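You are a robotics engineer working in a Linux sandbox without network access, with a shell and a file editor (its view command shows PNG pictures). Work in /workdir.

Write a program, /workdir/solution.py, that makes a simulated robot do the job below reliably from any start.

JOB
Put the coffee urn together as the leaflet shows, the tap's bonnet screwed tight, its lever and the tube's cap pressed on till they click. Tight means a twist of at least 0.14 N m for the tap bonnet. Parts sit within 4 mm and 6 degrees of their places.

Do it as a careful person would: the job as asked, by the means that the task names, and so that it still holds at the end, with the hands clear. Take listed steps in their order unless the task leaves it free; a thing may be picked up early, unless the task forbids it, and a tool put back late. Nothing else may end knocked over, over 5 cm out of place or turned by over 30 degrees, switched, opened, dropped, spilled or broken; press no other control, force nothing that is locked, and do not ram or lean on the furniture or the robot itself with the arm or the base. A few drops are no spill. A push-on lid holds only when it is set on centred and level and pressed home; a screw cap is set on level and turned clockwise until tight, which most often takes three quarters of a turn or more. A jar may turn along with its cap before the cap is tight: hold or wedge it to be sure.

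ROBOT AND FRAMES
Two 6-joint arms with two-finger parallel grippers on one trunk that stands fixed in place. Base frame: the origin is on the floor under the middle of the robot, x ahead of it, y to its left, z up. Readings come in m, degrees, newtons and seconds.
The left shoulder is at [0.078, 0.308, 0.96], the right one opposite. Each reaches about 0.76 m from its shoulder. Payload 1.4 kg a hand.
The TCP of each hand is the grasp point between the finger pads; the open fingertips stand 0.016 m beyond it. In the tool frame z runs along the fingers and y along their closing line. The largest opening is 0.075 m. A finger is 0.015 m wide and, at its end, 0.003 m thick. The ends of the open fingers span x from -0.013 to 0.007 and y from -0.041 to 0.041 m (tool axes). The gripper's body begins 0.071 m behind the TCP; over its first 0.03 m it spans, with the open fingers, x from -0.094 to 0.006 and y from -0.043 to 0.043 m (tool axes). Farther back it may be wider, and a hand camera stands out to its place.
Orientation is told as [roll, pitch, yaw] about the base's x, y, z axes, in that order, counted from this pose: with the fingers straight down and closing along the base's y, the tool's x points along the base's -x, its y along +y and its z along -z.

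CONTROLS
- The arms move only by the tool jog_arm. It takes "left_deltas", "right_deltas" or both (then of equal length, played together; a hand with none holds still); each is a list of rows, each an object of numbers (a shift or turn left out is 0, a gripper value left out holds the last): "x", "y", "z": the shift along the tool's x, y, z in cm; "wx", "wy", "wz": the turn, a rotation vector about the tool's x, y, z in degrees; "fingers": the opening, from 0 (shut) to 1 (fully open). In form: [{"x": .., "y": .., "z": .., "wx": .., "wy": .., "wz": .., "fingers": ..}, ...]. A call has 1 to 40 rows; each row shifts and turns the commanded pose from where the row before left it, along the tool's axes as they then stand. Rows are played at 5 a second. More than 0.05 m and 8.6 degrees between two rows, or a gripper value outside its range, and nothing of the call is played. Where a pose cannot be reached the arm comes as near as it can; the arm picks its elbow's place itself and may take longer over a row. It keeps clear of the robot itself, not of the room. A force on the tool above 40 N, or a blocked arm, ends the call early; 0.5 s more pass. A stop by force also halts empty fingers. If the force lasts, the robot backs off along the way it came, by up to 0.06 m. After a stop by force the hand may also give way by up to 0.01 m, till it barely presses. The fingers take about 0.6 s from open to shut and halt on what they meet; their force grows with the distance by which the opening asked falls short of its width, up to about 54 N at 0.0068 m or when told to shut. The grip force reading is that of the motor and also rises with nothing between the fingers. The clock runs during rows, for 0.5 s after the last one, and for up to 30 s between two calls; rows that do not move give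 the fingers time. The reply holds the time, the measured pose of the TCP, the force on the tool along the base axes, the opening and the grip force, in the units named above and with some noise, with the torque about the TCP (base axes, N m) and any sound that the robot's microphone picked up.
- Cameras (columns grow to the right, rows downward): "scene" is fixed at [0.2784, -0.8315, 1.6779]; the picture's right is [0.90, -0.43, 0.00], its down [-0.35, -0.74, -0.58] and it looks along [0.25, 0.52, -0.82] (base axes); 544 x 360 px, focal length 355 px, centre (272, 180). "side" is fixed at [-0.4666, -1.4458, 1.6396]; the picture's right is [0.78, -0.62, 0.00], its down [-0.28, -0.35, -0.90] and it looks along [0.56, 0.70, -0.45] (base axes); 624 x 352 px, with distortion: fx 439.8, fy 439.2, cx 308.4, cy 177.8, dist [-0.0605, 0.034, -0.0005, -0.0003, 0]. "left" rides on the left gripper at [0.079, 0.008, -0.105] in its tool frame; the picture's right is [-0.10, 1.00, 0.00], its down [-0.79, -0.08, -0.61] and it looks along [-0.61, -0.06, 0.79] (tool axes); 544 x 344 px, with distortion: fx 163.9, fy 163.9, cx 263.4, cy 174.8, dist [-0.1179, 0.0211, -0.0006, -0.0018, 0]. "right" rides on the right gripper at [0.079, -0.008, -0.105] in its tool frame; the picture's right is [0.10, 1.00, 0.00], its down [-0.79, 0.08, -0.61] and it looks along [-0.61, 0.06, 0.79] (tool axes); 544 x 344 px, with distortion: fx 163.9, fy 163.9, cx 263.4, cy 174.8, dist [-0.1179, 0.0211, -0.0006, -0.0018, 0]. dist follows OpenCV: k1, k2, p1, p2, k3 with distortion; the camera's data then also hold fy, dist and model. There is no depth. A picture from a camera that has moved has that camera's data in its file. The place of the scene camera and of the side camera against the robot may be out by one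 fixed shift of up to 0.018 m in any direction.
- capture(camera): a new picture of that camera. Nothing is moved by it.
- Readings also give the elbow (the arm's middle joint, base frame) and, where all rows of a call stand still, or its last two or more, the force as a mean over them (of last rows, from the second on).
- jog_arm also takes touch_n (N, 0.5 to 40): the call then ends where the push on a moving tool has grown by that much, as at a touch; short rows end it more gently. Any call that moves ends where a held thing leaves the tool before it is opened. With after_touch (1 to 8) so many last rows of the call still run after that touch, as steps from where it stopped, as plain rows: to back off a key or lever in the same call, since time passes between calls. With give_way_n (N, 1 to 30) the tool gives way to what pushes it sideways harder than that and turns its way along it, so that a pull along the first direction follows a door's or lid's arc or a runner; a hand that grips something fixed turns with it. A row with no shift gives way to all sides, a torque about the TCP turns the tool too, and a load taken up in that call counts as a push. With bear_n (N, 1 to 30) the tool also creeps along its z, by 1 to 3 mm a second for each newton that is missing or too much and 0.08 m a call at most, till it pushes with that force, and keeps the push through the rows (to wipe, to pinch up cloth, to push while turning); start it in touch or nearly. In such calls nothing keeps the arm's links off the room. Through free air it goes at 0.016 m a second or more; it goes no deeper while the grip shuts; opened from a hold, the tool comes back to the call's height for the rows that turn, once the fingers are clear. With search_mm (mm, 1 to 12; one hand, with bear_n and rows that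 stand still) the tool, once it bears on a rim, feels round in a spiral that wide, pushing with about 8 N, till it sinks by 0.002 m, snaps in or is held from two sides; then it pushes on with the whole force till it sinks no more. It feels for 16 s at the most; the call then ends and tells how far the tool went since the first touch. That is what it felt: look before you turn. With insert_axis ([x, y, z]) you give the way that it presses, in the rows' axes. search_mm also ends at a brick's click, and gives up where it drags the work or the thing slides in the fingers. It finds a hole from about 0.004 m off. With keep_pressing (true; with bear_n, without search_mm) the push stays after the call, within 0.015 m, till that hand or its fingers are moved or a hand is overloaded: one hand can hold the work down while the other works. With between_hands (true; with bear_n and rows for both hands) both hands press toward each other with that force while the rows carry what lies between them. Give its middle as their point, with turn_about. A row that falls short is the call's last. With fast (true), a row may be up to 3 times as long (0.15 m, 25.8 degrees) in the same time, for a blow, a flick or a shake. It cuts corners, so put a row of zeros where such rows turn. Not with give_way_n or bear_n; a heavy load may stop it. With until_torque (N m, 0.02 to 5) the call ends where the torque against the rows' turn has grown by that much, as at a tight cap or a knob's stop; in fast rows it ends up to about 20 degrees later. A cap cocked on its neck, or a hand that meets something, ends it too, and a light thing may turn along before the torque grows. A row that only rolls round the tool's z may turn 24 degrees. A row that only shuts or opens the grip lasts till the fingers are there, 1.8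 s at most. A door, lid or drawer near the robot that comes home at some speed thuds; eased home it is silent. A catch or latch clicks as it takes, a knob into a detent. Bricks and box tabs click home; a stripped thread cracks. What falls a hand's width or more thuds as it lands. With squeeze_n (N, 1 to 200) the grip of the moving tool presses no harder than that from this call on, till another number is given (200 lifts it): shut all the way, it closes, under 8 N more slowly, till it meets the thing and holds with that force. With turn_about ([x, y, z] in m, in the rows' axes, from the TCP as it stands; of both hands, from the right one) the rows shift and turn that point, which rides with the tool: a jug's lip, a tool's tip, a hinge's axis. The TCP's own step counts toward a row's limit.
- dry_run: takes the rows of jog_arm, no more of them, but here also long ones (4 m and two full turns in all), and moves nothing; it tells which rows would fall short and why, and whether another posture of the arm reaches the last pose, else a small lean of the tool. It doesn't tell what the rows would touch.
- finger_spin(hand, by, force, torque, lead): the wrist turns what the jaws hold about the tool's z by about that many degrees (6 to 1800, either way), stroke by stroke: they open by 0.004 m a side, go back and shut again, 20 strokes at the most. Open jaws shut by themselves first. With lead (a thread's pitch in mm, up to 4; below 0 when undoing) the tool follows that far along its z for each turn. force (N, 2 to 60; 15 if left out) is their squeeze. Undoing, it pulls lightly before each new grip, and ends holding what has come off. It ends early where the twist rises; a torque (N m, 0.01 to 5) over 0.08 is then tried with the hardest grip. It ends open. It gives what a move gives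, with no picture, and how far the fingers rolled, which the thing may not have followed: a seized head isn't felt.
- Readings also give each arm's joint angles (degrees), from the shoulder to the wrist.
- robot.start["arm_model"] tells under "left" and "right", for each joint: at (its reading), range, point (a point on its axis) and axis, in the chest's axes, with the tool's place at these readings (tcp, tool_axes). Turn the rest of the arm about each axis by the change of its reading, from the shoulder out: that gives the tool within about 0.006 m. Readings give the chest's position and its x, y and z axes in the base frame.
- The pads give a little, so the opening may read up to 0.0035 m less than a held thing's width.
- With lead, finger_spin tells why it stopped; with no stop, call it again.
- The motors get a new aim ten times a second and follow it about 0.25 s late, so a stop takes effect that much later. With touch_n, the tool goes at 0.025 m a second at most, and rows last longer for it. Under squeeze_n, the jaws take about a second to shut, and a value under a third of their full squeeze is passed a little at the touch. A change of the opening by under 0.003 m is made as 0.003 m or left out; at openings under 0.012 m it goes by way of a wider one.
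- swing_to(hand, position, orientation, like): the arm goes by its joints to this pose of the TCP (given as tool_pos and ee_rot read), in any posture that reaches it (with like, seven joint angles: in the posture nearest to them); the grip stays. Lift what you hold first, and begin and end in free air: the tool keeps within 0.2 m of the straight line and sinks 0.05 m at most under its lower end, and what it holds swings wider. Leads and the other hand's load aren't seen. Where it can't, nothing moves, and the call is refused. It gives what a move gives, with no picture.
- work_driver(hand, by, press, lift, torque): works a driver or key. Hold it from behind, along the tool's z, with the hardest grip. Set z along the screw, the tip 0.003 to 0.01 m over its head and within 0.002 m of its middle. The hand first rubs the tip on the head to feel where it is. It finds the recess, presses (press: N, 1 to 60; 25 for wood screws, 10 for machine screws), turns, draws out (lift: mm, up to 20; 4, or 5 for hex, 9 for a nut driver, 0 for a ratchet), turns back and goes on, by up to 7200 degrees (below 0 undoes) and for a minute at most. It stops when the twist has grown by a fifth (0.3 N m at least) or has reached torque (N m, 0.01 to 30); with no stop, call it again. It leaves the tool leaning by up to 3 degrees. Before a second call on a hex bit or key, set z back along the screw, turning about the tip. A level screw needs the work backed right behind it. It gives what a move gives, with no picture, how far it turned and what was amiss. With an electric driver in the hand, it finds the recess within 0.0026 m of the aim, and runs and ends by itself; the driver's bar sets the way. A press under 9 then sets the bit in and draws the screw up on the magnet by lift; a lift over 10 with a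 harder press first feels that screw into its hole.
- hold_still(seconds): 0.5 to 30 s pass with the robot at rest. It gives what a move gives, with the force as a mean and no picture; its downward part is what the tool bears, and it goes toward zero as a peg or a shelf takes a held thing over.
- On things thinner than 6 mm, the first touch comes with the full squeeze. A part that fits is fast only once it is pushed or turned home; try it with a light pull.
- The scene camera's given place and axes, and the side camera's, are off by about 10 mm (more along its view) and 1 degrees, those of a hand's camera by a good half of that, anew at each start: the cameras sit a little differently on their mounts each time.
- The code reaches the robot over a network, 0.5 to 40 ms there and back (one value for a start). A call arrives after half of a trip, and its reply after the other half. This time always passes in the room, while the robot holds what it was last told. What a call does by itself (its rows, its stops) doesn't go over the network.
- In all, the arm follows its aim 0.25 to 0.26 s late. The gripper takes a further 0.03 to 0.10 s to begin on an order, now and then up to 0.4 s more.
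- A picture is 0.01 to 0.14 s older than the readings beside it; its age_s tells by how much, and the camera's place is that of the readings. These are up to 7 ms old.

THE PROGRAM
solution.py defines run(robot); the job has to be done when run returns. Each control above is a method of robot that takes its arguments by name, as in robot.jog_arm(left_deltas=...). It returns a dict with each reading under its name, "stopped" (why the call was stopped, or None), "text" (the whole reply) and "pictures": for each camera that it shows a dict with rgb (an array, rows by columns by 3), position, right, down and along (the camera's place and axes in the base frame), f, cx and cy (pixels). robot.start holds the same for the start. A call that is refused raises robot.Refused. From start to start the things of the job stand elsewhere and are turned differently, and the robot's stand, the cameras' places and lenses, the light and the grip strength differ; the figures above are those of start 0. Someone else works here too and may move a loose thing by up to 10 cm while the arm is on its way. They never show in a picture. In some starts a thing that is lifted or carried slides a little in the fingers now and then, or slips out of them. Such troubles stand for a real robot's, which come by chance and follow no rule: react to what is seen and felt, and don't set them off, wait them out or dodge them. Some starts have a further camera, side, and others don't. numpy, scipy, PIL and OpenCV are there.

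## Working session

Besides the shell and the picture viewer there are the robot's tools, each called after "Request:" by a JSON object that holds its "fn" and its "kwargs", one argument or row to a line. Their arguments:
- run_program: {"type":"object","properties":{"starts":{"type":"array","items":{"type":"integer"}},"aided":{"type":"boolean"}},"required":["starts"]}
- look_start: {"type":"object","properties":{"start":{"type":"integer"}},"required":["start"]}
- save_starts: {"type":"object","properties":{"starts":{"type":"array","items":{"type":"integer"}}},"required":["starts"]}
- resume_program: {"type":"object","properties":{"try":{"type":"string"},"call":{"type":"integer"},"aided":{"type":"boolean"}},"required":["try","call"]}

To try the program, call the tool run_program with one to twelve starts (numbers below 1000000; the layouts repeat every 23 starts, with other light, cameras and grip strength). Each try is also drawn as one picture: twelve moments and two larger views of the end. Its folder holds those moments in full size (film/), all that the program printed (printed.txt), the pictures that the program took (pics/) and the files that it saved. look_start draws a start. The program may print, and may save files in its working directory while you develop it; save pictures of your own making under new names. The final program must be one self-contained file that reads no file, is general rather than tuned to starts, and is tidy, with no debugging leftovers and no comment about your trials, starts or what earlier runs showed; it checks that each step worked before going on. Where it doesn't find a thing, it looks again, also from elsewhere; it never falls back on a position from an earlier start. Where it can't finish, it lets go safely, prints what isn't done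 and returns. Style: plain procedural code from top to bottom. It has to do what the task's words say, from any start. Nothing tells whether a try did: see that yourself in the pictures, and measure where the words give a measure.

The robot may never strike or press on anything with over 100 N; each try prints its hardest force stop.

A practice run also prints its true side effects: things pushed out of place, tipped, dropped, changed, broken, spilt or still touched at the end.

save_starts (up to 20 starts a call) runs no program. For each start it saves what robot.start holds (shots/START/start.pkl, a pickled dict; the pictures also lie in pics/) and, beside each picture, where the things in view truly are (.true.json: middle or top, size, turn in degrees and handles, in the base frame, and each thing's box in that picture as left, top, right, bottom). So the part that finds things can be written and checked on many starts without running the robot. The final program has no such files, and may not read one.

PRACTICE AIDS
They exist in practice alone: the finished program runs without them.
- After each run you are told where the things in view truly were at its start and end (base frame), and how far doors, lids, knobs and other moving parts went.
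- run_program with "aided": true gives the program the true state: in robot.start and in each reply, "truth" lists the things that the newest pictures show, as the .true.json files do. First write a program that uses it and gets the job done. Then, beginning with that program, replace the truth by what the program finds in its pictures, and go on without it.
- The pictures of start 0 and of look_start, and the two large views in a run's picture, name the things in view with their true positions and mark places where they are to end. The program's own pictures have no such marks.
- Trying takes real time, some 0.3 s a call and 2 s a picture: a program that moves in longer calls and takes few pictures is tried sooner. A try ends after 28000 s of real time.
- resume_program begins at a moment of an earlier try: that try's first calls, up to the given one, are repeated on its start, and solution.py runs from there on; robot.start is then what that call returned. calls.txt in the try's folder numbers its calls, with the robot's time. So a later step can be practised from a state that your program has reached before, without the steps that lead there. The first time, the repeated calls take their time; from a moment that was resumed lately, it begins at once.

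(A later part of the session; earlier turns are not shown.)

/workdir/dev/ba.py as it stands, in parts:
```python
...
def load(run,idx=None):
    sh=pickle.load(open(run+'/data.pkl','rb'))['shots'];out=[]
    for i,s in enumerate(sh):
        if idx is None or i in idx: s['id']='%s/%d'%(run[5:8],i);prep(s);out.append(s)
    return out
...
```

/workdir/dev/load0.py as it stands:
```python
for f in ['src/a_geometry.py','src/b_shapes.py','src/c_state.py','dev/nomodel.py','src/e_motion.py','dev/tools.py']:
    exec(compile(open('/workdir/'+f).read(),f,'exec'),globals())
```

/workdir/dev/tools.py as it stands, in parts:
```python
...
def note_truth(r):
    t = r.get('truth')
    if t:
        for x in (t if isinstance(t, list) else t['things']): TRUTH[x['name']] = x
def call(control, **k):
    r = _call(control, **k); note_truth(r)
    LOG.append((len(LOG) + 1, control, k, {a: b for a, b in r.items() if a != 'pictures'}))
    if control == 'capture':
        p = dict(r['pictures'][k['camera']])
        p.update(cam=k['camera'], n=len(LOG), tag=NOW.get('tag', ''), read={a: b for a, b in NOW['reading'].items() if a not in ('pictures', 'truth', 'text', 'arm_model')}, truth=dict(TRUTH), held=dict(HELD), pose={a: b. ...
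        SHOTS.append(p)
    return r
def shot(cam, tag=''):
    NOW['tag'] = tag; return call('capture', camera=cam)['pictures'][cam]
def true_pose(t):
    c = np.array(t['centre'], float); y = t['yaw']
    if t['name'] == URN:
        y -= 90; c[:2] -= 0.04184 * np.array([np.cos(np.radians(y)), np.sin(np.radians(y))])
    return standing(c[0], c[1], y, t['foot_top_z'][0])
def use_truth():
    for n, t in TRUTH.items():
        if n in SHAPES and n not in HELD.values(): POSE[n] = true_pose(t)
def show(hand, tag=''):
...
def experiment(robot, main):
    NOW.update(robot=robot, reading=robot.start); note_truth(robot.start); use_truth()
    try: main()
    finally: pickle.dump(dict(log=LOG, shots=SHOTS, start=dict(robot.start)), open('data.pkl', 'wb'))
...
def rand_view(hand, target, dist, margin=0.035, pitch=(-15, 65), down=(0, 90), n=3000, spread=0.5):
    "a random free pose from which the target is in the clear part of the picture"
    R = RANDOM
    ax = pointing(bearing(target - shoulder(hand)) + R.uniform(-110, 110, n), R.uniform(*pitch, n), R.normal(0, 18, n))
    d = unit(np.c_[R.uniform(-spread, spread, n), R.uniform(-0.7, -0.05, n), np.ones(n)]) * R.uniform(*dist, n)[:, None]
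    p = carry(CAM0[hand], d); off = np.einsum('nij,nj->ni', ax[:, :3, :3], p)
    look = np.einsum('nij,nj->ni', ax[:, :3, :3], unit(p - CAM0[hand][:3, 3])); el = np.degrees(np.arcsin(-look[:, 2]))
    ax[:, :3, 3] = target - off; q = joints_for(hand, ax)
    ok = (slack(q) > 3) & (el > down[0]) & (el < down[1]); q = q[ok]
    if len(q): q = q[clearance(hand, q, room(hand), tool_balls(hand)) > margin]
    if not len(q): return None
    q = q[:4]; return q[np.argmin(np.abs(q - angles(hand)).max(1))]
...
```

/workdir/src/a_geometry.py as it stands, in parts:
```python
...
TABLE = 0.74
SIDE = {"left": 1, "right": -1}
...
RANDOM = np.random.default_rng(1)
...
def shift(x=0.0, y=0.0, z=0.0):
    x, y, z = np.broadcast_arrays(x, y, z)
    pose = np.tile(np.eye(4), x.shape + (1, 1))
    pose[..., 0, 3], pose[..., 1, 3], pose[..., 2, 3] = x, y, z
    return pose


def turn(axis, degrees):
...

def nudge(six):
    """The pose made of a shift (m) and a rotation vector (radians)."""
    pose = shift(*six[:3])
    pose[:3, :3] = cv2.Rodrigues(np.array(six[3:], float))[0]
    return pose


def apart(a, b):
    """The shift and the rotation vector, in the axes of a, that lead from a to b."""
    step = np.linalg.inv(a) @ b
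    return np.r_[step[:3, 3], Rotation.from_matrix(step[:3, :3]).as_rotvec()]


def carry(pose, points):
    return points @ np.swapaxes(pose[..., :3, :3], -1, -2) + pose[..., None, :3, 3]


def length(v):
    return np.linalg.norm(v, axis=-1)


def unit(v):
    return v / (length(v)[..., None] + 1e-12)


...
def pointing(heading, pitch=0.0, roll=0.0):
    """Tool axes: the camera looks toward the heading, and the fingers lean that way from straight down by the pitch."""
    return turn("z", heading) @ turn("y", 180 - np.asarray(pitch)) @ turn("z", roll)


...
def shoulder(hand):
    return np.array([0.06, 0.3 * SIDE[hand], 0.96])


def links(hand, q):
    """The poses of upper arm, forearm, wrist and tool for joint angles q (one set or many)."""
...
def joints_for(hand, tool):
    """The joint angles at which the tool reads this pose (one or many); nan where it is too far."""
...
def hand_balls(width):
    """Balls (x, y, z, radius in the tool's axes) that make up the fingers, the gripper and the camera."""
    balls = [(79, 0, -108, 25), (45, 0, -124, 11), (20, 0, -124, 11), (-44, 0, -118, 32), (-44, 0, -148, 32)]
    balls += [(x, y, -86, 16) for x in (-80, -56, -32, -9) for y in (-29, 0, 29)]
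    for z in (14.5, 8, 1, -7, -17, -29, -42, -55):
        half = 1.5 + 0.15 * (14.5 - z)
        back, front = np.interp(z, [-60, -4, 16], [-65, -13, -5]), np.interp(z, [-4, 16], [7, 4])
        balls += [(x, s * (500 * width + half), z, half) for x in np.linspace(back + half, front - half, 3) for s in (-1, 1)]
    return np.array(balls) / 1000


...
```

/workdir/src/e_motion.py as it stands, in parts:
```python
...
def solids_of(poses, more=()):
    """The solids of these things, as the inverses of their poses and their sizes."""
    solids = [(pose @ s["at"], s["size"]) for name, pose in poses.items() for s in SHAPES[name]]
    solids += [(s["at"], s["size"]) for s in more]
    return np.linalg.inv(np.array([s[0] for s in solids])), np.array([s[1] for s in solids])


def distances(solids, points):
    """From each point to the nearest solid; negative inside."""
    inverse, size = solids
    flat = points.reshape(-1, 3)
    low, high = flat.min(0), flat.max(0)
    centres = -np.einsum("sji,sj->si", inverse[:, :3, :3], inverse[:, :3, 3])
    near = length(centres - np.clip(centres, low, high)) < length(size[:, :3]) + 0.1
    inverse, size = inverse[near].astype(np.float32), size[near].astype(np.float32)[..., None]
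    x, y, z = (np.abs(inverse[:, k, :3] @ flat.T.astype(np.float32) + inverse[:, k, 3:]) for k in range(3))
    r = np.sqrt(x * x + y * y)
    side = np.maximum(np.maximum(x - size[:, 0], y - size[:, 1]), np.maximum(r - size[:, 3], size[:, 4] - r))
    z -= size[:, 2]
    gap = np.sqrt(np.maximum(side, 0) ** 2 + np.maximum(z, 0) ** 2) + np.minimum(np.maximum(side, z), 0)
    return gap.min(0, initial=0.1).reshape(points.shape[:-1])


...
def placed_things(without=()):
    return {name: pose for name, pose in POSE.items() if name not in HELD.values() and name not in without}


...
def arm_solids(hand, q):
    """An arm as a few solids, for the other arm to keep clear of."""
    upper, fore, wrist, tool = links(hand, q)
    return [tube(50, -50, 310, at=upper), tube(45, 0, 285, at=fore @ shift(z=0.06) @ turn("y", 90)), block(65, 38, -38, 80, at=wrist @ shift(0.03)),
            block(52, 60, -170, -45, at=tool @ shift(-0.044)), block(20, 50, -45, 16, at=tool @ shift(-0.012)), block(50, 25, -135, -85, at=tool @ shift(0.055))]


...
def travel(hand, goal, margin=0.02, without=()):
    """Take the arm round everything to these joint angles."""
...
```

View /workdir/pics/a.png

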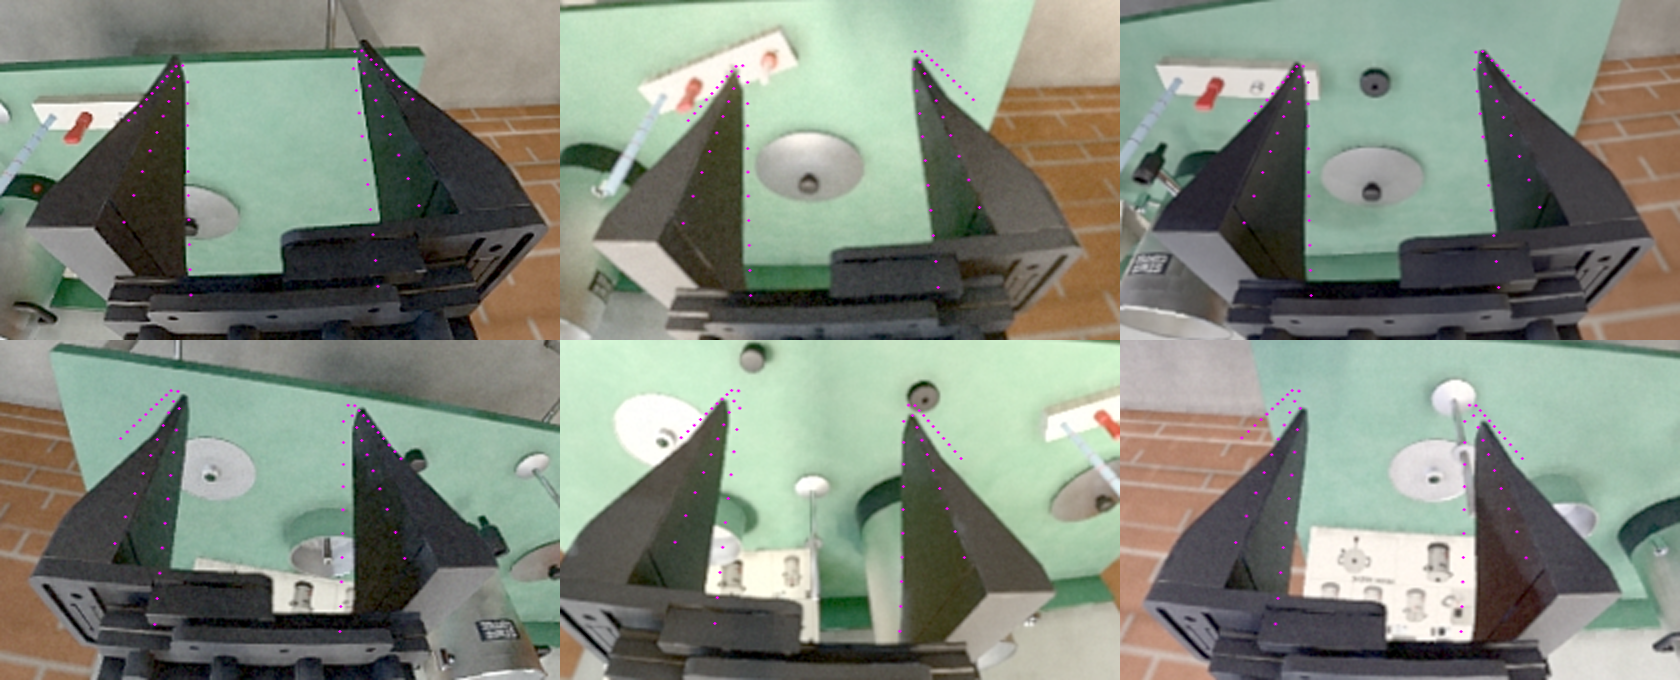

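```bash
cd /workdir; python3 - <<'E'
s=open('src/a_geometry.py').read()
s=s.replace("balls += [(x, y, -86, 16) for x in (-80, -56, -32, -9) for y in (-29, 0, 29)]","balls += [(x, y, -84, 17) for x in (-78, -55, -32, -10) for y in (-28, 0, 28)] + [(-4, y, -68, 10) for y in (-36, -18, 0, 18, 36)]")
s=s.replace('''def carry(pose, points):''','''def inverse(pose):
    back = np.tile(np.eye(4), pose.shape[:-2] + (1, 1))
    back[..., :3, :3] = np.swapaxes(pose[..., :3, :3], -1, -2)
    back[..., :3, 3:] = -back[..., :3, :3] @ pose[..., :3, 3:]
    return back


def carry(pose, points):''').replace('np.linalg.inv(','inverse(')
s=s.replace('''def nudge(six):
    """The pose made of a shift (m) and a rotation vector (radians)."""
    pose = shift(*six[:3])
    pose[:3, :3] = cv2.Rodrigues(np.array(six[3:], float))[0]
    return pose''','''def nudge(six):
    """The pose made of a shift (m) and a rotation vector (radians)."""
    pose = shift(six[..., 0], six[..., 1], six[..., 2])
    pose[..., :3, :3] = Rotation.from_rotvec(six[..., 3:]).as_matrix()
    return pose''').replace("return np.r_[step[:3, 3], Rotation.from_matrix(step[:3, :3]).as_rotvec()]","return np.concatenate([step[..., :3, 3], Rotation.from_matrix(step[..., :3, :3]).as_rotvec()], -1)")
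open('src/a_geometry.py','w').write(s)
s=open('src/e_motion.py').read()
s=s.replace("inverse, size = solids","back, size = solids").replace('inverse[:, :3, :3], inverse[:, :3, 3]','back[:, :3, :3], back[:, :3, 3]').replace("inverse, size = inverse[near]","back, size = back[near]").replace("inverse[:, k,","back[:, k,").replace('np.linalg.inv(','inverse(')
s=s.replace('''    return {name: pose for name, pose in POSE.items() if name not in HELD.values() and name not in without}''','''    return {name: pose_of(name) for name in SHAPES if name in POSE and name not in HELD.values() and name not in without}''')
open('src/e_motion.py','w').write(s)
E
cat > src/b_shapes.py <<'E'


# ---------------------------------------------------------------- the things

# How the inside of an edge looks against its outside: weights on the step in red, green and blue going outward.
DARK, PALE, GREY, RED, BLUE, ANY = range(6)
CUES = np.array([[1 / 3, 1 / 3, 1 / 3], [-0.7, 0, 0], [-0.8, 1.3, -0.5], [-0.8, 0.8, 0], [0, 1.5, -1.5], [0, 0, 0]], np.float32)


def tube(radius, z0, z1, bore=0.0, at=np.eye(4), **edges):
    """A round solid. Its edges that show: sides, top and bottom (against the background), lip (all the top), collar, hole."""
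    return dict(at=at @ shift(z=(z0 + z1) / 2000), size=np.array([radius, radius, (z1 - z0) / 2, radius, bore or -999]) / 1000, edges=edges)


def block(half_x, half_y, z0, z1, at=np.eye(4), **edges):
    """A square solid. Its edges that show: sides and top (against the background), lip (all the top)."""
    return dict(at=at @ shift(z=(z0 + z1) / 2000), size=np.array([half_x, half_y, (z1 - z0) / 2, 9999, -999]) / 1000, edges=edges)


def all_round(cue):
    return dict(sides=cue, top=cue, bottom=cue)


URN, BOARD, PLUNGER, SPRING, BONNET, LEVER = "coffee urn", "tap parts board", "tap plunger", "tap spring", "tap bonnet", "tap lever"
GLASS, CAP, STEM, BASKET, SPREADER, LID = "sight tube", "tube cap", "pump stem", "coffee basket", "spreader plate", "urn lid"
LEAFLET = "leaflet"
TAP, GAUGE = shift(0.165), shift(0.0705, 0.1)
ALONG_X, ALONG_Y = turn("y", 90), turn("x", -90)
URN_BODY = [tube(91.7, 257, 260.8, 86, lip=ANY), tube(88, 53, 257, 86), tube(93.4, 0, 53, sides=DARK, bottom=DARK, collar=DARK)]
SHAPES = {
    URN: URN_BODY + [tube(15.3, 73, 114, 11, at=TAP, sides=DARK, top=DARK), tube(6.5, 46.4, 66, at=TAP, sides=DARK, bottom=DARK),
                     tube(11, 66, 76, at=TAP), tube(8, 86, 152, at=shift(z=0.085) @ ALONG_X),
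                     tube(11, 222, 247, 7, at=GAUGE), tube(11, 70, 97, 7, at=GAUGE)]
    + [tube(5.3, -27, 27, at=shift(0, s * 0.123, 0.215) @ ALONG_X, sides=DARK) for s in (-1, 1)]
    + [tube(5.3, -18, 18, at=shift(x, s * 0.103, 0.215) @ ALONG_Y, sides=DARK) for s in (-1, 1) for x in (-0.031, 0.031)],
    BOARD: [block(110, 25, 0, 22.2, lip=PALE)],
    PLUNGER: [tube(9.9, 7, 18.7, **all_round(RED)), tube(8, 0, 7), tube(4.6, 18.7, 53.5, sides=ANY, top=ANY)],
    SPRING: [tube(7.8, 0, 16, 5.5, **all_round(DARK))],
    LEVER: [tube(9.7, 0, 15.4, sides=RED, bottom=RED), block(9.4, 4.3, 15.4, 52, sides=RED, top=RED)],
    GLASS: [tube(6, 0, 175, sides=BLUE, top=BLUE)],
    BONNET: [tube(20.5, 0, 17.7, **all_round(DARK))],
    CAP: [tube(14.6, 0, 24, **all_round(DARK))],
    STEM: [tube(27.4, 0, 10.2, lip=PALE), tube(4.9, 10.2, 190, sides=GREY, top=GREY), tube(13, 110, 112.6, lip=GREY)],
    BASKET: [tube(70.6, 30, 62.7, 66, lip=GREY), tube(67, 0, 30, 62), tube(62, 0, 3), tube(8, 3, 70.5, 5.2, hole=DARK)],
    SPREADER: [tube(71.6, 0, 3.8, lip=PALE), tube(14, 3.8, 16, 9.2, hole=DARK)],
    LID: [tube(94.3, 0, 11.6, lip=GREY), tube(60, 11.6, 20), tube(30, 20, 25), tube(9, 25, 33.4), tube(16.9, 33.4, 48, **all_round(DARK))],
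    LEAFLET: [block(210, 141, -3, 0, at=shift(0, -0.048, 0.133) @ turn("x", 70), lip=PALE), block(210, 48, 0, 250, at=shift(0, 0.048))],
}
ON_BOARD = {PLUNGER: shift(-0.085, 0, 0.022), SPRING: shift(-0.03, 0, 0.022), LEVER: shift(0.028, 0, 0.022), GLASS: shift(0.085, 0, 0.004)}
SURROUNDINGS = [block(3000, 3000, -500, 0, at=shift(z=TABLE)), block(170, 400, -500, 0, at=shift(0, 0, 0.91))]
E
cat > src/c_state.py <<'E'


# ---------------------------------------------------------------- what the program knows
#
# One Kalman filter holds the poses of the things together with the errors of the arms and the cameras. Every
# picture corrects both, so the arms grow more exact as they work.

NOW = {}      # the robot, its newest readings and joint angles, the filter's covariance
POSE = {}     # name -> pose in the axes of what carries it
ON = {}       # name -> the thing or hand that carries it; None for the room
BENT = {}     # "<hand> joints", "<hand> sag" -> six joint errors in degrees
HELD = {}     # hand -> thing
SLOTS = list(SHAPES) + ["scene camera", "side camera"] + [f"{hand} {part}" for hand in SIDE for part in ("base", "joints", "sag", "drift", "camera")]
SLOT = {name: slice(6 * k, 6 * k + 6) for k, name in enumerate(SLOTS)}


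class Trouble(Exception):
    """A step did not work."""


def doubt(across, up, tilt, spin):
    """The covariance of a pose from its standard deviations in mm and degrees."""
    return np.diag(np.r_[np.array([across, across, up]) / 1000, np.radians([tilt, tilt, spin])] ** 2)


DRIFT = doubt(0.8, 0.8, 0.15, 0.15)


def set_doubt(name, covariance):
    NOW["doubt"][SLOT[name], :] = NOW["doubt"][:, SLOT[name]] = 0
    NOW["doubt"][SLOT[name], SLOT[name]] = covariance


def add_doubt(name, covariance):
    NOW["doubt"][SLOT[name], SLOT[name]] += covariance


def believe(name, pose, covariance, on=None):
    POSE[name], ON[name] = pose, on
    set_doubt(name, covariance)


def doubt_the_robot():
    """Forget how well the arms and cameras are known."""
    for hand in SIDE:
        set_doubt(f"{hand} base", doubt(7, 4, 0.8, 0.3))
        set_doubt(f"{hand} joints", np.diag(np.square([0.7, 0.8, 0.8, 2.5, 2.5, 3.5])))
        set_doubt(f"{hand} sag", np.eye(6) * 0.5 ** 2)
        set_doubt(f"{hand} drift", DRIFT)
        set_doubt(f"{hand} camera", doubt(4, 5, 0.6, 0.6))


def call(control, **arguments):
    reply = getattr(NOW["robot"], control)(**arguments)
    if "left_tool_pos" in reply:
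        take_readings(reply)
    return reply


def take_readings(reply):
    NOW["reading"] = reply
    for hand in SIDE:
        q = joints_for(hand, read_tool(hand))
        set_angles(hand, q if q[2] > 30 else np.delete(reading(hand, "joint angles"), 2))


def set_angles(hand, q):
    """The arm stands at q now. What was learnt of its local error fades with the way it has come."""
    keep, slot = np.exp(-length(q - NOW.get(hand, q)) / 40), SLOT[f"{hand} drift"]
    POSE[f"{hand} drift"] = nudge(keep * apart(np.eye(4), POSE[f"{hand} drift"]))
    NOW["doubt"][slot, :] *= keep
    NOW["doubt"][:, slot] *= keep
    add_doubt(f"{hand} drift", (1 - keep ** 2) * DRIFT)
    NOW[hand] = q


def reading(hand, name):
    return np.array(NOW["reading"][f"{hand}_{name}"], float)


def read_tool(hand):
    roll, pitch, yaw = reading(hand, "ee_rot")
    return shift(*reading(hand, "tool_pos")) @ turn("z", yaw) @ turn("y", pitch) @ turn("x", roll) @ turn("y", 180)


def angles(hand):
    return NOW[hand]


def opening(hand):
    return float(reading(hand, "gripper_width"))


def levers(q):
    """How the six sag figures bend the six joints at angles q."""
    a = np.radians(q)
    upper, fore, wrist = np.sin(a[..., 1]), np.sin(a[..., 1] + a[..., 2]), np.sin(a[..., 1] + a[..., 2] + a[..., 3])
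    matrix = np.zeros(a.shape + (6,))
    for k, (joint, lever) in enumerate([(1, upper), (1, fore), (2, fore), (2, wrist), (3, wrist), (4, np.cos(a[..., 4]))]):
        matrix[..., joint, k] = lever
    return matrix


def true_tool(hand, q):
    """Where the tool truly is when the joints read q."""
    bent = q + BENT[f"{hand} joints"] + levers(q) @ BENT[f"{hand} sag"]
    return POSE[f"{hand} base"] @ shift(*-shoulder(hand)) @ links(hand, bent)[3] @ POSE[f"{hand} drift"]


def tool_pose(hand):
    return true_tool(hand, angles(hand))


def aim(hand, tool):
    """The joint readings at which the tool truly has this pose (one or many); nan where it is too far."""
    q = joints_for(hand, shift(*shoulder(hand)) @ inverse(POSE[f"{hand} base"]) @ tool @ inverse(POSE[f"{hand} drift"])) - BENT[f"{hand} joints"]
    return q - levers(q) @ BENT[f"{hand} sag"]


def as_read(hand, tool):
    """The pose to command so that the tool truly gets this one."""
    q = aim(hand, tool)
    return links(hand, q)[3] if np.isfinite(q).all() else tool @ inverse(tool_pose(hand)) @ read_tool(hand)


def pose_of(name):
    if name is None:
        return np.eye(4)
    return tool_pose(name) if name in SIDE else pose_of(ON[name]) @ POSE[name]


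def adjoint(pose):
    matrix = np.kron(np.eye(2), pose[:3, :3])
    matrix[:3, 3:] = np.cross(pose[:3, 3], pose[:3, :3].T).T
    return matrix


def influence(name):
    """How the errors in the filter move this thing, camera or tool, in its own axes."""
    matrix = np.zeros((6, 6 * len(SLOTS)))
    if name in SIDE:
        q, tool = angles(name), tool_pose(name)
        by_joint = apart(tool, true_tool(name, q + 0.01 * np.eye(6))).T / 0.01
        matrix[:, SLOT[f"{name} base"]] = adjoint(inverse(tool) @ POSE[f"{name} base"])
        matrix[:, SLOT[f"{name} joints"]], matrix[:, SLOT[f"{name} sag"]] = by_joint, by_joint @ levers(q)
        matrix[:, SLOT[f"{name} drift"]] = np.eye(6)
    elif name is not None:
        matrix = adjoint(inverse(POSE[name])) @ influence(ON[name])
        matrix[:, SLOT[name]] += np.eye(6)
    return matrix


def relative(origin, name):
    """The pose of one against the other, and how the errors in the filter move it."""
    pose = inverse(pose_of(origin)) @ pose_of(name)
    return pose, influence(name) - adjoint(inverse(pose)) @ influence(origin)


def hand_over(name, carrier):
    """From now on the thing moves with this hand or thing."""
    change = np.eye(6 * len(SLOTS))
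    POSE[name], change[SLOT[name]] = relative(carrier, name)
    ON[name], NOW["doubt"] = carrier, change @ NOW["doubt"] @ change.T


def correct(origin, name, measured, weight):
    """Take in a measured pose of one against the other; the weight is the inverse of its covariance and may be singular."""
    done = np.zeros(6 * len(SLOTS))
    for _ in range(3):
        pose, matrix = relative(origin, name)
        gain = NOW["doubt"] @ matrix.T @ np.linalg.solve(weight @ matrix @ NOW["doubt"] @ matrix.T + np.eye(6), weight)
        step = gain @ (matrix @ done - apart(measured, pose)) - done
        done += step
        for key in POSE:
            POSE[key] = POSE[key] @ nudge(step[SLOT[key]])
        for key in BENT:
            BENT[key] = BENT[key] + step[SLOT[key]]
    NOW["doubt"] -= gain @ matrix @ NOW["doubt"]
    NOW["doubt"] = (NOW["doubt"] + NOW["doubt"].T) / 2


def camera_place(picture):
    pose = shift(*picture["position"])
    pose[:3, :3] = Rotation.from_matrix(np.c_[picture["right"], picture["down"], picture["along"]]).as_matrix()
    return pose


def begin(robot):
    for store in (NOW, POSE, ON, BENT, HELD):
        store.clear()
    NOW.update(robot=robot, doubt=np.zeros((6 * len(SLOTS),) * 2))
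    for hand in SIDE:
        POSE[f"{hand} base"], POSE[f"{hand} drift"] = shift(*shoulder(hand)), np.eye(4)
        BENT[f"{hand} joints"], BENT[f"{hand} sag"] = np.zeros(6), np.zeros(6)
    take_readings(robot.start)
    for camera, picture in robot.start["pictures"].items():
        if camera in SIDE:
            POSE[f"{camera} camera"], ON[f"{camera} camera"] = inverse(read_tool(camera)) @ camera_place(picture), camera
        elif f"{camera} camera" in SLOT:
            believe(f"{camera} camera", camera_place(picture), doubt(13, 18, 1, 1))
    doubt_the_robot()
E
cat > src/d_vision.py <<'E'


# ---------------------------------------------------------------- edges in pictures

def project(picture, points):
    """Pixels of points given in the camera's axes; far outside the picture for what it cannot see."""
    depth = np.maximum(points[..., 2], 1e-3)
    x, y = points[..., 0] / depth, points[..., 1] / depth
    k1, k2, p1, p2, k3 = map(float, picture.get("dist", np.zeros(5)))
    r = np.minimum(x * x + y * y, 9)
    scale = 1 + r * (k1 + r * (k2 + r * k3))
    u = (x * scale + 2 * p1 * x * y + p2 * (r + 2 * x * x)) * picture["f"] + (picture["cx"] - 0.5)
    v = (y * scale + 2 * p2 * x * y + p1 * (r + 2 * y * y)) * picture.get("fy", picture["f"]) + (picture["cy"] - 0.5)
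    return np.clip(np.stack([u, v], -1), -9000, 9000)


def colours(image, pixels):
    flat = pixels.reshape(-1, 2).astype(np.float32)
    grid = np.resize(flat, (len(flat) // 1000 + 1, min(len(flat), 1000) or 1, 2))
    values = cv2.remap(image, grid, None, cv2.INTER_LINEAR)
    return values.reshape((-1,) + image.shape[2:])[:len(flat)].reshape(pixels.shape[:-1] + image.shape[2:])


def edge_samples(solids, spacing):
    """Points on the edges of solids. Each has a place, a direction and the normals of the two faces that meet there.
    A point on a round side has the axis as its place, and a radius: it goes round with the eye."""
    rows, (ex, ey, ez) = [], np.eye(3)

    def add(solid, cue, place, along, first, second, outward, rule, radius=0.0):
        place = np.atleast_2d(place)
        vectors = [np.broadcast_to(v, place.shape) @ solid["at"][:3, :3].T for v in (along, first, second, outward)]
        rows.append([carry(solid["at"], place)] + vectors + [np.full(len(place), v) for v in (cue, rule, radius)])

    def spread(half):
        count = int(np.clip(2 * half / spacing, 2, 40))
        return ((np.arange(count) + 0.5) / count * 2 - 1)[:, None] * half

    for solid in solids:
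        hx, hy, hz, radius, bore = solid["size"]
        for kind, cue in solid["edges"].items():
            rule, end = {"lip": "always", "hole": "always", "collar": "facing"}.get(kind, "contour"), -ez if kind == "bottom" else ez
            if radius < 1 and kind == "sides":
                for side in (-1, 1):
                    add(solid, cue, spread(hz) * ez, ez, ex, ex, 0 * ez, "always", side * radius)
            elif radius < 1:
                r = bore if kind == "hole" else radius
                around = np.linspace(0, 2 * np.pi, int(np.clip(2 * np.pi * r / spacing, 10, 90)), endpoint=False)[:, None]
                out = np.cos(around) * ex + np.sin(around) * ey
                add(solid, cue, r * out + hz * end, np.cross(ez, out), out, end, {"always": out, "facing": ez}.get(rule, out + end), rule)
            else:
                for out, along, a, b in ((ex, ey, hx, hy), (ey, -ex, hy, hx), (-ex, -ey, hx, hy), (-ey, ex, hy, hx)):
                    if kind == "sides":
                        add(solid, cue, a * out + b * along + spread(hz) * ez, ez, out, along, out + along, rule)
                    else:
                        add(solid, cue, a * out + spread(b) * along + hz * end, along, out, end, out + end * (rule == "contour"), rule)
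    return dict(zip(("place", "along", "first", "second", "outward", "cue", "rule", "radius"), map(np.concatenate, zip(*rows))))


def finger_edges(width):
    """The inner and outer edges of the fingertips and their ends, in the tool's axes."""
    lines = [((-4.7, 0, 14), (-38, 0, -29), (-1, -1, 0), 12), ((4, 4, 13), (6, 12, -18), (1, 1, 0), 10), ((3, 0.8, 16), (3, 2.2, 16), (0, 0, 1), 3)]
    rows = []
    for a, b, outward, count in lines:
        for side in (-1, 1):
            place = (np.linspace(a, b, count) + [0, 500 * width, 0]) * [1, side, 1] / 1000
            along, out = np.tile(unit(place[-1] - place[0]), (count, 1)), np.tile(np.multiply(outward, [1.0, side, 1]), (count, 1))
            rows.append([place, along, out, out, out] + [np.full(count, v) for v in (DARK, "always", 0.0)])
    return dict(zip(("place", "along", "first", "second", "outward", "cue", "rule", "radius"), map(np.concatenate, zip(*rows))))


def outline(samples, poses):
    """The edge points of a thing at these poses in the camera's axes: their places in the thing's axes, the outward
    direction square to the edge and the line of sight, and whether the edge shows."""
    sight = inverse(poses)[..., None, :3, 3].astype(np.float32) - samples["place"].astype(np.float32)
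    along, radius = samples["along"].astype(np.float32), samples["radius"][:, None].astype(np.float32)
    toward = sight - (sight * along).sum(-1, keepdims=True) * along
    cosine = np.minimum(np.abs(radius) / (length(toward)[..., None] + 1e-9), 1)
    toward = unit(toward)
    square = np.cross(along, toward)
    out = cosine * toward + np.sign(radius) * np.sqrt(1 - cosine ** 2) * square
    first, second = (sight * samples["first"]).sum(-1) > 0, (sight * samples["second"]).sum(-1) > 0
    shows = np.where(samples["rule"] == "contour", first != second, (samples["rule"] == "always") | first)
    outward = square * np.sign((square * (out + samples["outward"].astype(np.float32))).sum(-1, keepdims=True))
    return samples["place"].astype(np.float32) + np.abs(radius) * out, outward, shows


def contrast(step, level, cue):
    """How well a step in colour across an edge agrees with the cue."""
    return np.where(cue == ANY, length(step) / 2.5, (step * CUES[cue]).sum(-1)) / (level + 30)


def edge_scores(picture, samples, poses, reach):
    """For each pose and edge point, -0.5 to 1 for how well an edge within reach (pixels) agrees, and whether it shows."""
    places, outward, shows = outline(samples, poses)
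    poses = poses.astype(np.float32)
    points = carry(poses, places)
    across = outward @ np.swapaxes(poses[..., :3, :3], -1, -2) * (length(points)[..., None] * np.float32(reach / picture["f"]))
    pixels = project(picture, points - across), project(picture, points + across)
    inner, outer = (colours(picture["soft" if reach > 2 else "fine"], p) for p in pixels)
    shows &= (colours(picture["clear"], pixels[0]) > 250) & (colours(picture["clear"], pixels[1]) > 250)
    return np.clip(contrast(outer - inner, (inner + outer).mean(-1) / 2, samples["cue"]) / 0.22, -0.5, 1), shows


def hidden(solids, eye, points):
    """Which points lie behind one of the solids, seen from the eye."""
    back, size = solids
    start = carry(back, eye[None])
    way = carry(back, points) - start
    way = np.where(np.abs(way) < 1e-9, 1e-9, way)
    a, b = (-size[:, None, :3] - start) / way, (size[:, None, :3] - start) / way
    near, far = np.maximum(np.minimum(a, b).max(-1), 0), np.minimum(np.maximum(a, b).min(-1), 1 - 0.003 / length(way))
    square, middle = (way[..., :2] ** 2).sum(-1), -(way[..., :2] * start[..., :2]).sum(-1)
    middle /= square
    miss = (start[..., :2] ** 2).sum(-1) - square * middle ** 2
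    outer, inner = (np.sqrt(np.maximum(np.maximum(size[:, k, None], 0) ** 2 - miss, 0) / square) for k in (3, 4))
    near, far = np.maximum(near, middle - outer), np.minimum(far, middle + outer)
    return ((near < far) & ((near < middle - inner) | (far > middle + inner))).any(0)


def unhidden(picture, name, samples, pose):
    """Which edge points no thing or arm hides, for a pose of the thing in the camera's axes."""
    if name in SIDE:
        return np.ones(len(samples["cue"]), bool)
    places, outward, _ = outline(samples, pose)
    points, camera = carry(pose, places + 0.0005 * outward), pose_of(picture["camera"])
    others = {other: pose_of(other) for other in SHAPES if other in POSE and other != name}
    arms = [solid for hand in SIDE if ON[picture["camera"]] != hand for solid in arm_solids(hand, angles(hand))]
    return ~hidden(solids_of({**others, name: camera @ pose}, arms), camera[:3, 3], carry(camera, points))


def mask_the_hand(picture, grow=2):
    """Blank out the picture's border and the camera's own gripper."""
    clear = np.zeros(picture["rgb"].shape[:2], np.uint8)
    clear[3:-3, 3:-3] = 255
    if ON[picture["camera"]] in SIDE:
        half = 500 * picture["width"]
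        finger = np.array([(4, 0, 16), (-5, 0, 16), (4, 3, 16), (6, 17, -32), (6, 24, -50), (6, 26, -70), (-62, 0, -58), (6, 0, -70)]) + [0, half, 0]
        body = [(x, y, z) for x in (-94, 6) for y in (-46, 46) for z in (-60, -105)] + [(-15, y, -135) for y in (-30, 30)]
        for corners in (finger, finger * [1, -1, 1], np.array(body)):
            dense = np.concatenate([np.linspace(a, corners, 4).reshape(-1, 3) for a in corners]) / 1000
            hull = cv2.convexHull(np.round(project(picture, carry(inverse(POSE[picture["camera"]]), dense))).astype(np.int32))
            cv2.fillConvexPoly(clear, hull, 0)
            cv2.polylines(clear, [hull], True, 0, 2 * grow)
    picture["clear"] = clear


def prepare(camera, picture):
    """A picture, with all that is needed to read it now or later."""
    image = picture["rgb"].astype(np.float32)
    picture = dict(picture, camera=f"{camera} camera", angles={hand: angles(hand) for hand in SIDE}, width=opening(camera) if camera in SIDE else 0,
                   fine=cv2.GaussianBlur(image, (0, 0), 0.6), soft=cv2.GaussianBlur(image, (0, 0), 1.4))
    green = picture["soft"] @ CUES[GREY] / (picture["soft"].mean(2) + 30)
    picture["bare"] = (green > 0.5 * np.percentile(green, 88)).astype(np.float32)
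    mask_the_hand(picture)
    return picture


def photograph(camera):
    return prepare(camera, call("capture", camera=camera)["pictures"][camera])


def motion_in_picture(picture, pose, places):
    """The pixels of points on a thing, and how they move with small shifts and turns of the thing."""
    pixels = project(picture, carry(pose @ nudge(np.r_[np.zeros((1, 6)), 1e-5 * np.eye(6)]), places.astype(float)))
    return pixels[0], np.moveaxis(pixels[1:] - pixels[0], 0, -1) / 1e-5


def nearest_edges(picture, pixels, normals, cue, reach):
    """How far along each normal the edge lies (pixels), and its strength."""
    steps = np.arange(-reach - 1.5, reach + 1.6, 0.5)
    line = pixels[:, None] + steps[:, None] * normals[:, None]
    profile = sum(colours(picture["fine"], line + k * normals[:, None, ::-1] * [-1, 1]) for k in (-0.8, 0, 0.8)) / 3
    strength = contrast(profile[:, 2:] - profile[:, :-2], profile.mean((1, 2))[:, None], cue[:, None])
    peak = (strength[:, 1:-1] >= strength[:, 2:]) & (strength[:, 1:-1] > strength[:, :-2])
    merit = peak * np.clip(strength[:, 1:-1], 0, 0.25) ** 0.7 * np.exp(-0.5 * (steps[2:-2] / (0.8 * reach)) ** 2)
    best = merit.argmax(1)
    before, at, after = (strength[np.arange(len(best)), best + k] for k in range(3))
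    found = merit.max(1) > 0
    return found * (steps[2:-2][best] + 0.25 * (before - after) / np.minimum(before - 2 * at + after, -1e-9)), found * at


def fit(picture, name, expected, covariance, solids=None):
    """Fit the edges of a thing (or of a hand's fingers) to a picture, near its expected pose in the camera's axes.
    Gives the measured pose, its weight, the share of the edge points that agree and their number; None if too little shows."""
    if name in SIDE:
        samples = finger_edges(picture["width"])
        picture = dict(picture, clear=np.full_like(picture["clear"], 255))
    else:
        solids = solids or SHAPES[name]
        gap = min(length(carry(expected, np.array([s["at"][:3, 3] for s in solids]))))
        samples = edge_samples(solids, 2.5 * max(gap, 0.1) / picture["f"])
    prior = np.linalg.inv(covariance + doubt(0.01, 0.01, 0.001, 0.001))

    def showing(pose):
        keep = edge_scores(picture, samples, pose, 1)[1]
        keep = keep & unhidden(picture, name, samples, pose) if keep.any() else keep
        return {key: value[keep] for key, value in samples.items()}

    best, cloud, part = np.zeros(6), covariance, showing(expected)
    for round_ in range(6):
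        if len(part["cue"]) < 8:
            return None
        motion = motion_in_picture(picture, expected @ nudge(best), outline(part, expected)[0])[1]
        spread = np.sqrt(np.einsum("nij,jk,nik->n", motion, cloud, motion).mean())
        if spread < 1.0:
            break
        few = {key: value[::len(value) // 70 + 1] for key, value in part.items()}
        guesses = np.r_[[best], RANDOM.multivariate_normal(best, cloud * 1.5, int(np.clip(200 * spread, 300, 2500)), check_valid="ignore")]
        scores, shows = edge_scores(picture, few, expected @ nudge(guesses), np.clip(spread / 2.5, 1.3, 4))
        order = np.argsort(-(scores * shows).mean(1) + 0.006 * np.einsum("ki,ij,kj->k", guesses, prior, guesses))
        elite = guesses[order[:15]]
        best, cloud = elite[0], 0.35 * (elite - elite[0]).T @ (elite - elite[0]) / 15 + 0.06 * cloud
        part = showing(expected @ nudge(best)) if round_ < 2 else part

    for reach in (3.5, 2.5, 2):
        pose = expected @ nudge(best)
        part = showing(pose)
        if len(part["cue"]) < 8:
            return None
        places, outward, _ = outline(part, pose)
        pixels, motion = motion_in_picture(picture, pose, places)
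        normals = unit(np.einsum("nij,nj->ni", motion[..., :3], part["along"]))[:, ::-1] * [-1, 1]
        normals *= np.sign(np.einsum("ni,nij,nj->n", normals, motion[..., :3], outward))[:, None]
        offset, strength = nearest_edges(picture, pixels, normals, part["cue"], reach)
        # The seventh unknown lets all edges lie a little too far out or in, as blur makes them.
        slope = np.c_[np.einsum("ni,nij->nj", normals, motion), np.ones(len(offset))]
        step, pull = np.zeros(7), np.diag([0.0] * 6 + [1 / 0.35 ** 2])
        for _ in range(4):
            weights = np.clip((strength - 0.025) / 0.08, 0, 1) / (1 + ((offset - slope @ step) / (reach / 3)) ** 2) / (0.25 + len(offset) / 100)
            normal = (slope.T * weights) @ slope + pull
            step = np.linalg.solve(normal + np.pad(prior, (0, 1)), (slope.T * weights) @ offset - np.r_[prior @ best, 0])
        best = apart(expected, pose @ nudge(step[:6]))
    weight = normal[:6, :6] - np.outer(normal[6, :6], normal[6, :6]) / normal[6, 6]
    loose = np.linalg.solve(normal + np.pad(prior, (0, 1)) * 1e-3, (slope.T * weights) @ (offset - slope @ step))
    agree = (np.abs(offset - slope @ step) < 1.0) & (strength > 0.035)
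    return dict(pose=expected @ nudge(best), ahead=loose[:6], weight=weight, share=agree.mean(), count=len(agree), surprise=best @ prior @ best)
E
cat > src/d_vision2.py <<'E'


# ---------------------------------------------------------------- finding and following the things

def trial(picture, name, more=0.0, solids=None):
    """Fit a thing where the filter expects it, with more doubt about its own pose."""
    expected, matrix = relative(picture["camera"], name)
    return fit(picture, name, expected, matrix @ NOW["doubt"] @ matrix.T + more, solids)


def accept(picture, name, found):
    measured = found["pose"]
    weight = np.linalg.solve(found["weight"] @ doubt(0.2, 0.2, 0.1, 0.1) + np.eye(6), found["weight"])
    correct(picture["camera"], name, measured, weight, found["ahead"])
E
python3 - <<'E'
s=open('/workdir/src/c_state.py').read()
s=s.replace('def correct(origin, name, measured, weight):','def correct(origin, name, measured, weight, ahead=0.0):').replace("gain @ (matrix @ done - apart(measured, pose)) - done","gain @ (matrix @ done - apart(measured, pose) + ahead) - done")
s=s.replace('''"""Take in a measured pose of one against the other; the weight is the inverse of its covariance and may be singular."""''','''"""Take in a measurement of one against the other, given as a pose and a small step ahead of it.
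    The weight is the inverse of its covariance and may be singular."""''')
open('/workdir/src/c_state.py','w').write(s)
s=open('/workdir/dev/tools.py').read()
s=s.replace("if n in SHAPES and n not in HELD.values(): POSE[n] = true_pose(t)","if n in SHAPES and n not in HELD.values(): believe(n, true_pose(t), doubt(0.5, 0.2, 0.1, 0.5))").replace("NOW.update(robot=robot, reading=robot.start); note_truth(robot.start); use_truth()","begin(robot); note_truth(robot.start)")
s+='''
def draw(picture, names=None, k=2.0, gamma=0.75):
    im = cv2.resize(np.clip((picture['rgb'] / 255.) ** gamma * 255, 0, 255).astype(np.uint8), None, fx=k, fy=k, interpolation=cv2.INTER_CUBIC)
    hand = ON[picture['camera']]
    for n in (names or [n for n in SHAPES if n in POSE] + ([hand] if hand else [])):
        pose = inverse(pose_of(picture['camera'])) @ pose_of(n)
        S_ = finger_edges(picture['width']) if n in SIDE else edge_samples(SHAPES[n], 3 * max(length(pose[:3, 3]), 0.1) / picture['f'])
        P, _, sh = outline(S_, pose)
        if n not in SIDE: sh = edge_scores(picture, S_, pose, 1)[1] & unhidden(picture, n, S_, pose)
        for u in project(picture, carry(pose, P))[sh]: cv2.circle(im, tuple(((u + .5) * k * 16 - 8).astype(int)), 12, (255, 0, 255), -1, cv2.LINE_AA, 4)
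    return im
class Fake:
    class Refused(Exception): pass
    def __init__(s, start): s.start = start
def mont(ims, out='/workdir/pics/a.png', cols=3, scale=1.0, labels=None):
    import sys; sys.path.insert(0, '/workdir/dev'); import mont as M; M.mont(ims, out, cols, scale, labels)
'''
open('/workdir/dev/tools.py','w').write(s)
E
cat > dev/load.py <<'E'
import glob as _g
for _f in sorted(_g.glob('/workdir/src/*.py'))+['/workdir/dev/tools.py']:
    exec(compile(open(_f).read(),_f,'exec'),globals())
E
cat > dev/fing.py <<'E'
exec(open('/workdir/dev/load.py').read())
R={h:[] for h in SIDE};ims=[];O=[]
for s in range(40):
    begin(Fake(pickle.load(open(f'/workdir/shots/{s}/start.pkl','rb'))))
    for h in SIDE:
        p=prepare(h,NOW['robot'].start['pictures'][h]);M0=POSE[h+' camera'].copy();t=time.time()
        f=trial(p,h);accept(p,h,f);R[h].append(np.r_[1000*(inverse(POSE[h+' camera'])[:3,3]-inverse(M0)[:3,3]),np.degrees(apart(M0,POSE[h+' camera'])[3:]),f['share'],f['surprise'],time.time()-t])
        pose=inverse(POSE[h+' camera']);S_=finger_edges(p['width']);P,o,_=outline(S_,pose);px,m=motion_in_picture(p,pose,P)
        n=unit(np.einsum("nij,nj->ni", m[..., :3], S_["along"]))[:, ::-1] * [-1, 1];n*=np.sign(np.einsum("ni,nij,nj->n", n, m[..., :3], o))[:, None]
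        O.append(nearest_edges(p,px,n,S_['cue'],3)[0])
        if s<3: mask_the_hand(p);p['rgb']=np.where(p['clear'][...,None]==0,p['rgb']//2+60,p['rgb']).astype(np.uint8);ims.append(draw(p,[h])[260:660,240:840])
np.set_printoptions(precision=2)
for h in SIDE: print(h,np.mean(R[h],0),np.std(R[h],0),np.min(R[h],0)[6])
print(np.median(O,0),np.std(O,0));mont(ims)
E
python3 dev/fing.py
```

```text
left [ 0.02 -2.24  1.16 -0.28  0.01  0.09  0.73  2.51  0.04] [3.48 3.17 4.33 0.19 0.19 0.15 0.06 1.37 0.  ] 0.62
right [ 1.71 -1.05  0.96 -0.22 -0.11 -0.09  0.72  3.2   0.05] [3.5  3.57 5.72 0.23 0.19 0.17 0.06 2.2  0.  ] 0.58
[-0.91 -0.47 -0.22 -0.19 -0.13 -0.2  -0.38 -0.54 -0.65 -0.82 -1.05 -1.24 -0.8  -0.41 -0.33 -0.29 -0.22 -0.25 -0.48 -0.52 -0.58 -0.8  -0.86 -1.    0.4   0.13 -0.33 -0.76
 -1.24 -1.72 -2.01 -2.35 -1.96 -2.19  0.46  0.13 -0.28 -0.68 -1.15 -1.61 -2.07 -2.35 -2.23 -1.97 -0.32 -0.15  0.   -0.09  0.02  0.08] [0.6  0.52 0.6  0.58 0.49 0.47 0.36 0.4  0.47 0.42 0.46 0.56 0.73 0.45 0.42 0.62 0.73 0.69 0.81 0.47 0.88 0.75 0.59 0.67 0.74 0.72 0.75 0.75 0.81 0.83 1.02 1.45 1.72
 1.41 0.76 0.66 0.67 0.69 0.72 0.76 0.87 1.36 1.51 1.3  1.29 1.3  1.15 1.22 1.32 1.37]
```

View /workdir/pics/a.png

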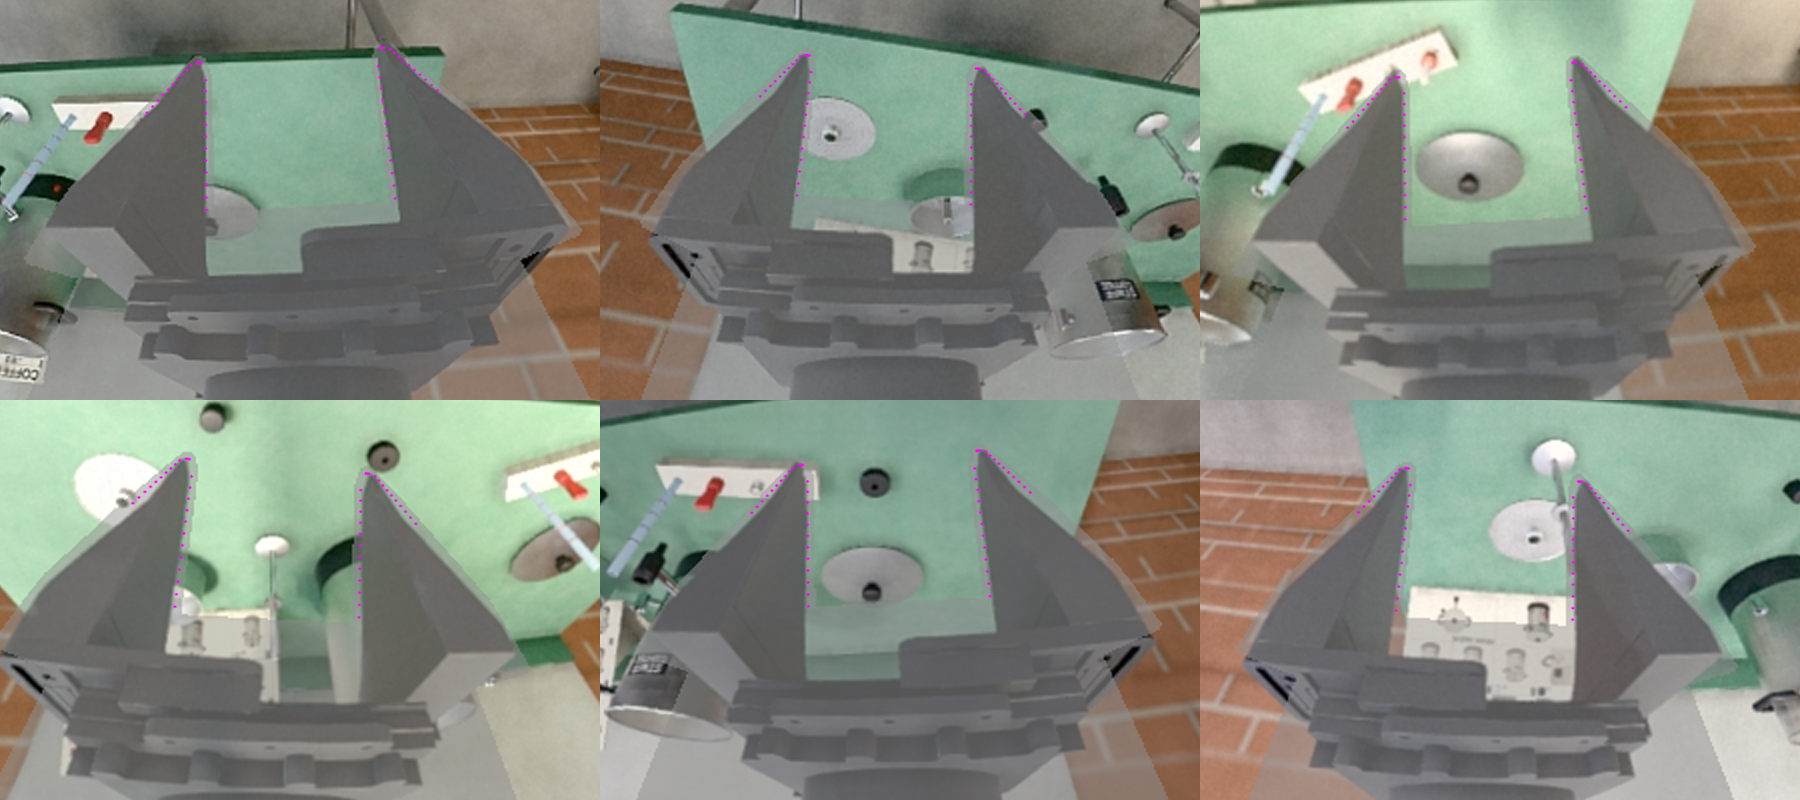

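```bash
cd /workdir; python3 - <<'E'
s=open('src/d_vision.py').read()
i=s.index("    lines = [((-4.7");j=s.index("\n",i)
s=s[:i]+"    lines = [((-6, 0, 10), (-34, 0, -29), (-1, -1, 0), 12), ((5, 4, 13), (6, 7.9, -10), (1, 1, 0), 10), ((4.8, 0.8, 16), (4.8, 2.2, 16), (0, 0, 1), 3)]"+s[j:]
s=s.replace("(4, 0, 16), (-5, 0, 16), (4, 3, 16), (6, 17, -32), (6, 24, -50), (6, 26, -70)","(5, 0, 16), (-4, 0, 16), (5, 3, 16), (6, 16, -32), (6, 24, -50), (6, 24, -76)")
open('src/d_vision.py','w').write(s)
E
python3 dev/fing.py
```

```text
left [ 0.08 -2.22  2.11 -0.21  0.03  0.05  0.98  2.87  0.04] [3.47 2.56 5.28 0.13 0.2  0.24 0.03 1.73 0.  ] 0.88
right [ 1.61 -0.39  1.26 -0.13 -0.13 -0.04  0.97  3.53  0.04] [3.51 3.68 6.4  0.18 0.18 0.24 0.03 2.38 0.  ] 0.9
[-0.12  0.04  0.15  0.32  0.34  0.29  0.24  0.11  0.02 -0.06 -0.14 -0.21 -0.06  0.04  0.14  0.3   0.34  0.29  0.17  0.11 -0.01 -0.07 -0.09 -0.13  0.36  0.32  0.2   0.17
  0.11  0.06 -0.   -0.05 -0.12 -0.16  0.43  0.36  0.26  0.23  0.19  0.08  0.05 -0.03 -0.12 -0.17 -0.    0.13  0.21  0.07  0.11  0.17] [0.22 0.47 0.51 0.3  0.4  0.25 0.26 0.27 0.43 0.31 0.34 0.38 0.22 0.21 0.2  0.53 0.76 0.64 0.51 0.78 0.81 0.58 0.66 0.47 0.3  0.3  0.28 0.27 0.26 0.25 0.27 0.28 0.27
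 0.38 0.33 0.4  0.32 0.31 0.31 0.37 0.29 0.29 0.3  0.31 0.68 0.44 0.44 0.45 0.44 0.28]
```

```bash
cd /workdir; cat > src/f_survey.py <<'E'


# ---------------------------------------------------------------- looking round

def station(hand, outward):
    """Joint angles high above all things, from which the hand's camera looks down over the table."""
    tool = shift(*shoulder(hand)) @ turn("z", SIDE[hand] * outward) @ shift(0.28, 0, 0.16) @ pointing(0, 20)
    return joints_for(hand, tool)


def look_round(outward_angles):
    """Pictures from both hands, each at these stations."""
    pictures = []
    for hand in SIDE:
        travel(hand, station(hand, outward_angles[-1]))
    for hand in SIDE:
        for outward in outward_angles:
            travel(hand, station(hand, outward))
            jog(hand, [{}])
            pictures.append(photograph(hand))
    return pictures
E
cat > solution.py <<'E'
exec(open('/workdir/dev/load.py').read())
def run(robot): experiment(robot, main)
def main():
    look_round((-40, 0, 40)); shot('scene')
E
python3 - <<'E'
exec(open('/workdir/dev/load.py').read())
print(station('left',40),station('right',-40))
E
```

```text
[-40.       1.5933  69.2814  89.1254  90.      -0.    ] [40.      1.5933 69.2814 89.1254 90.     -0.    ]
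```

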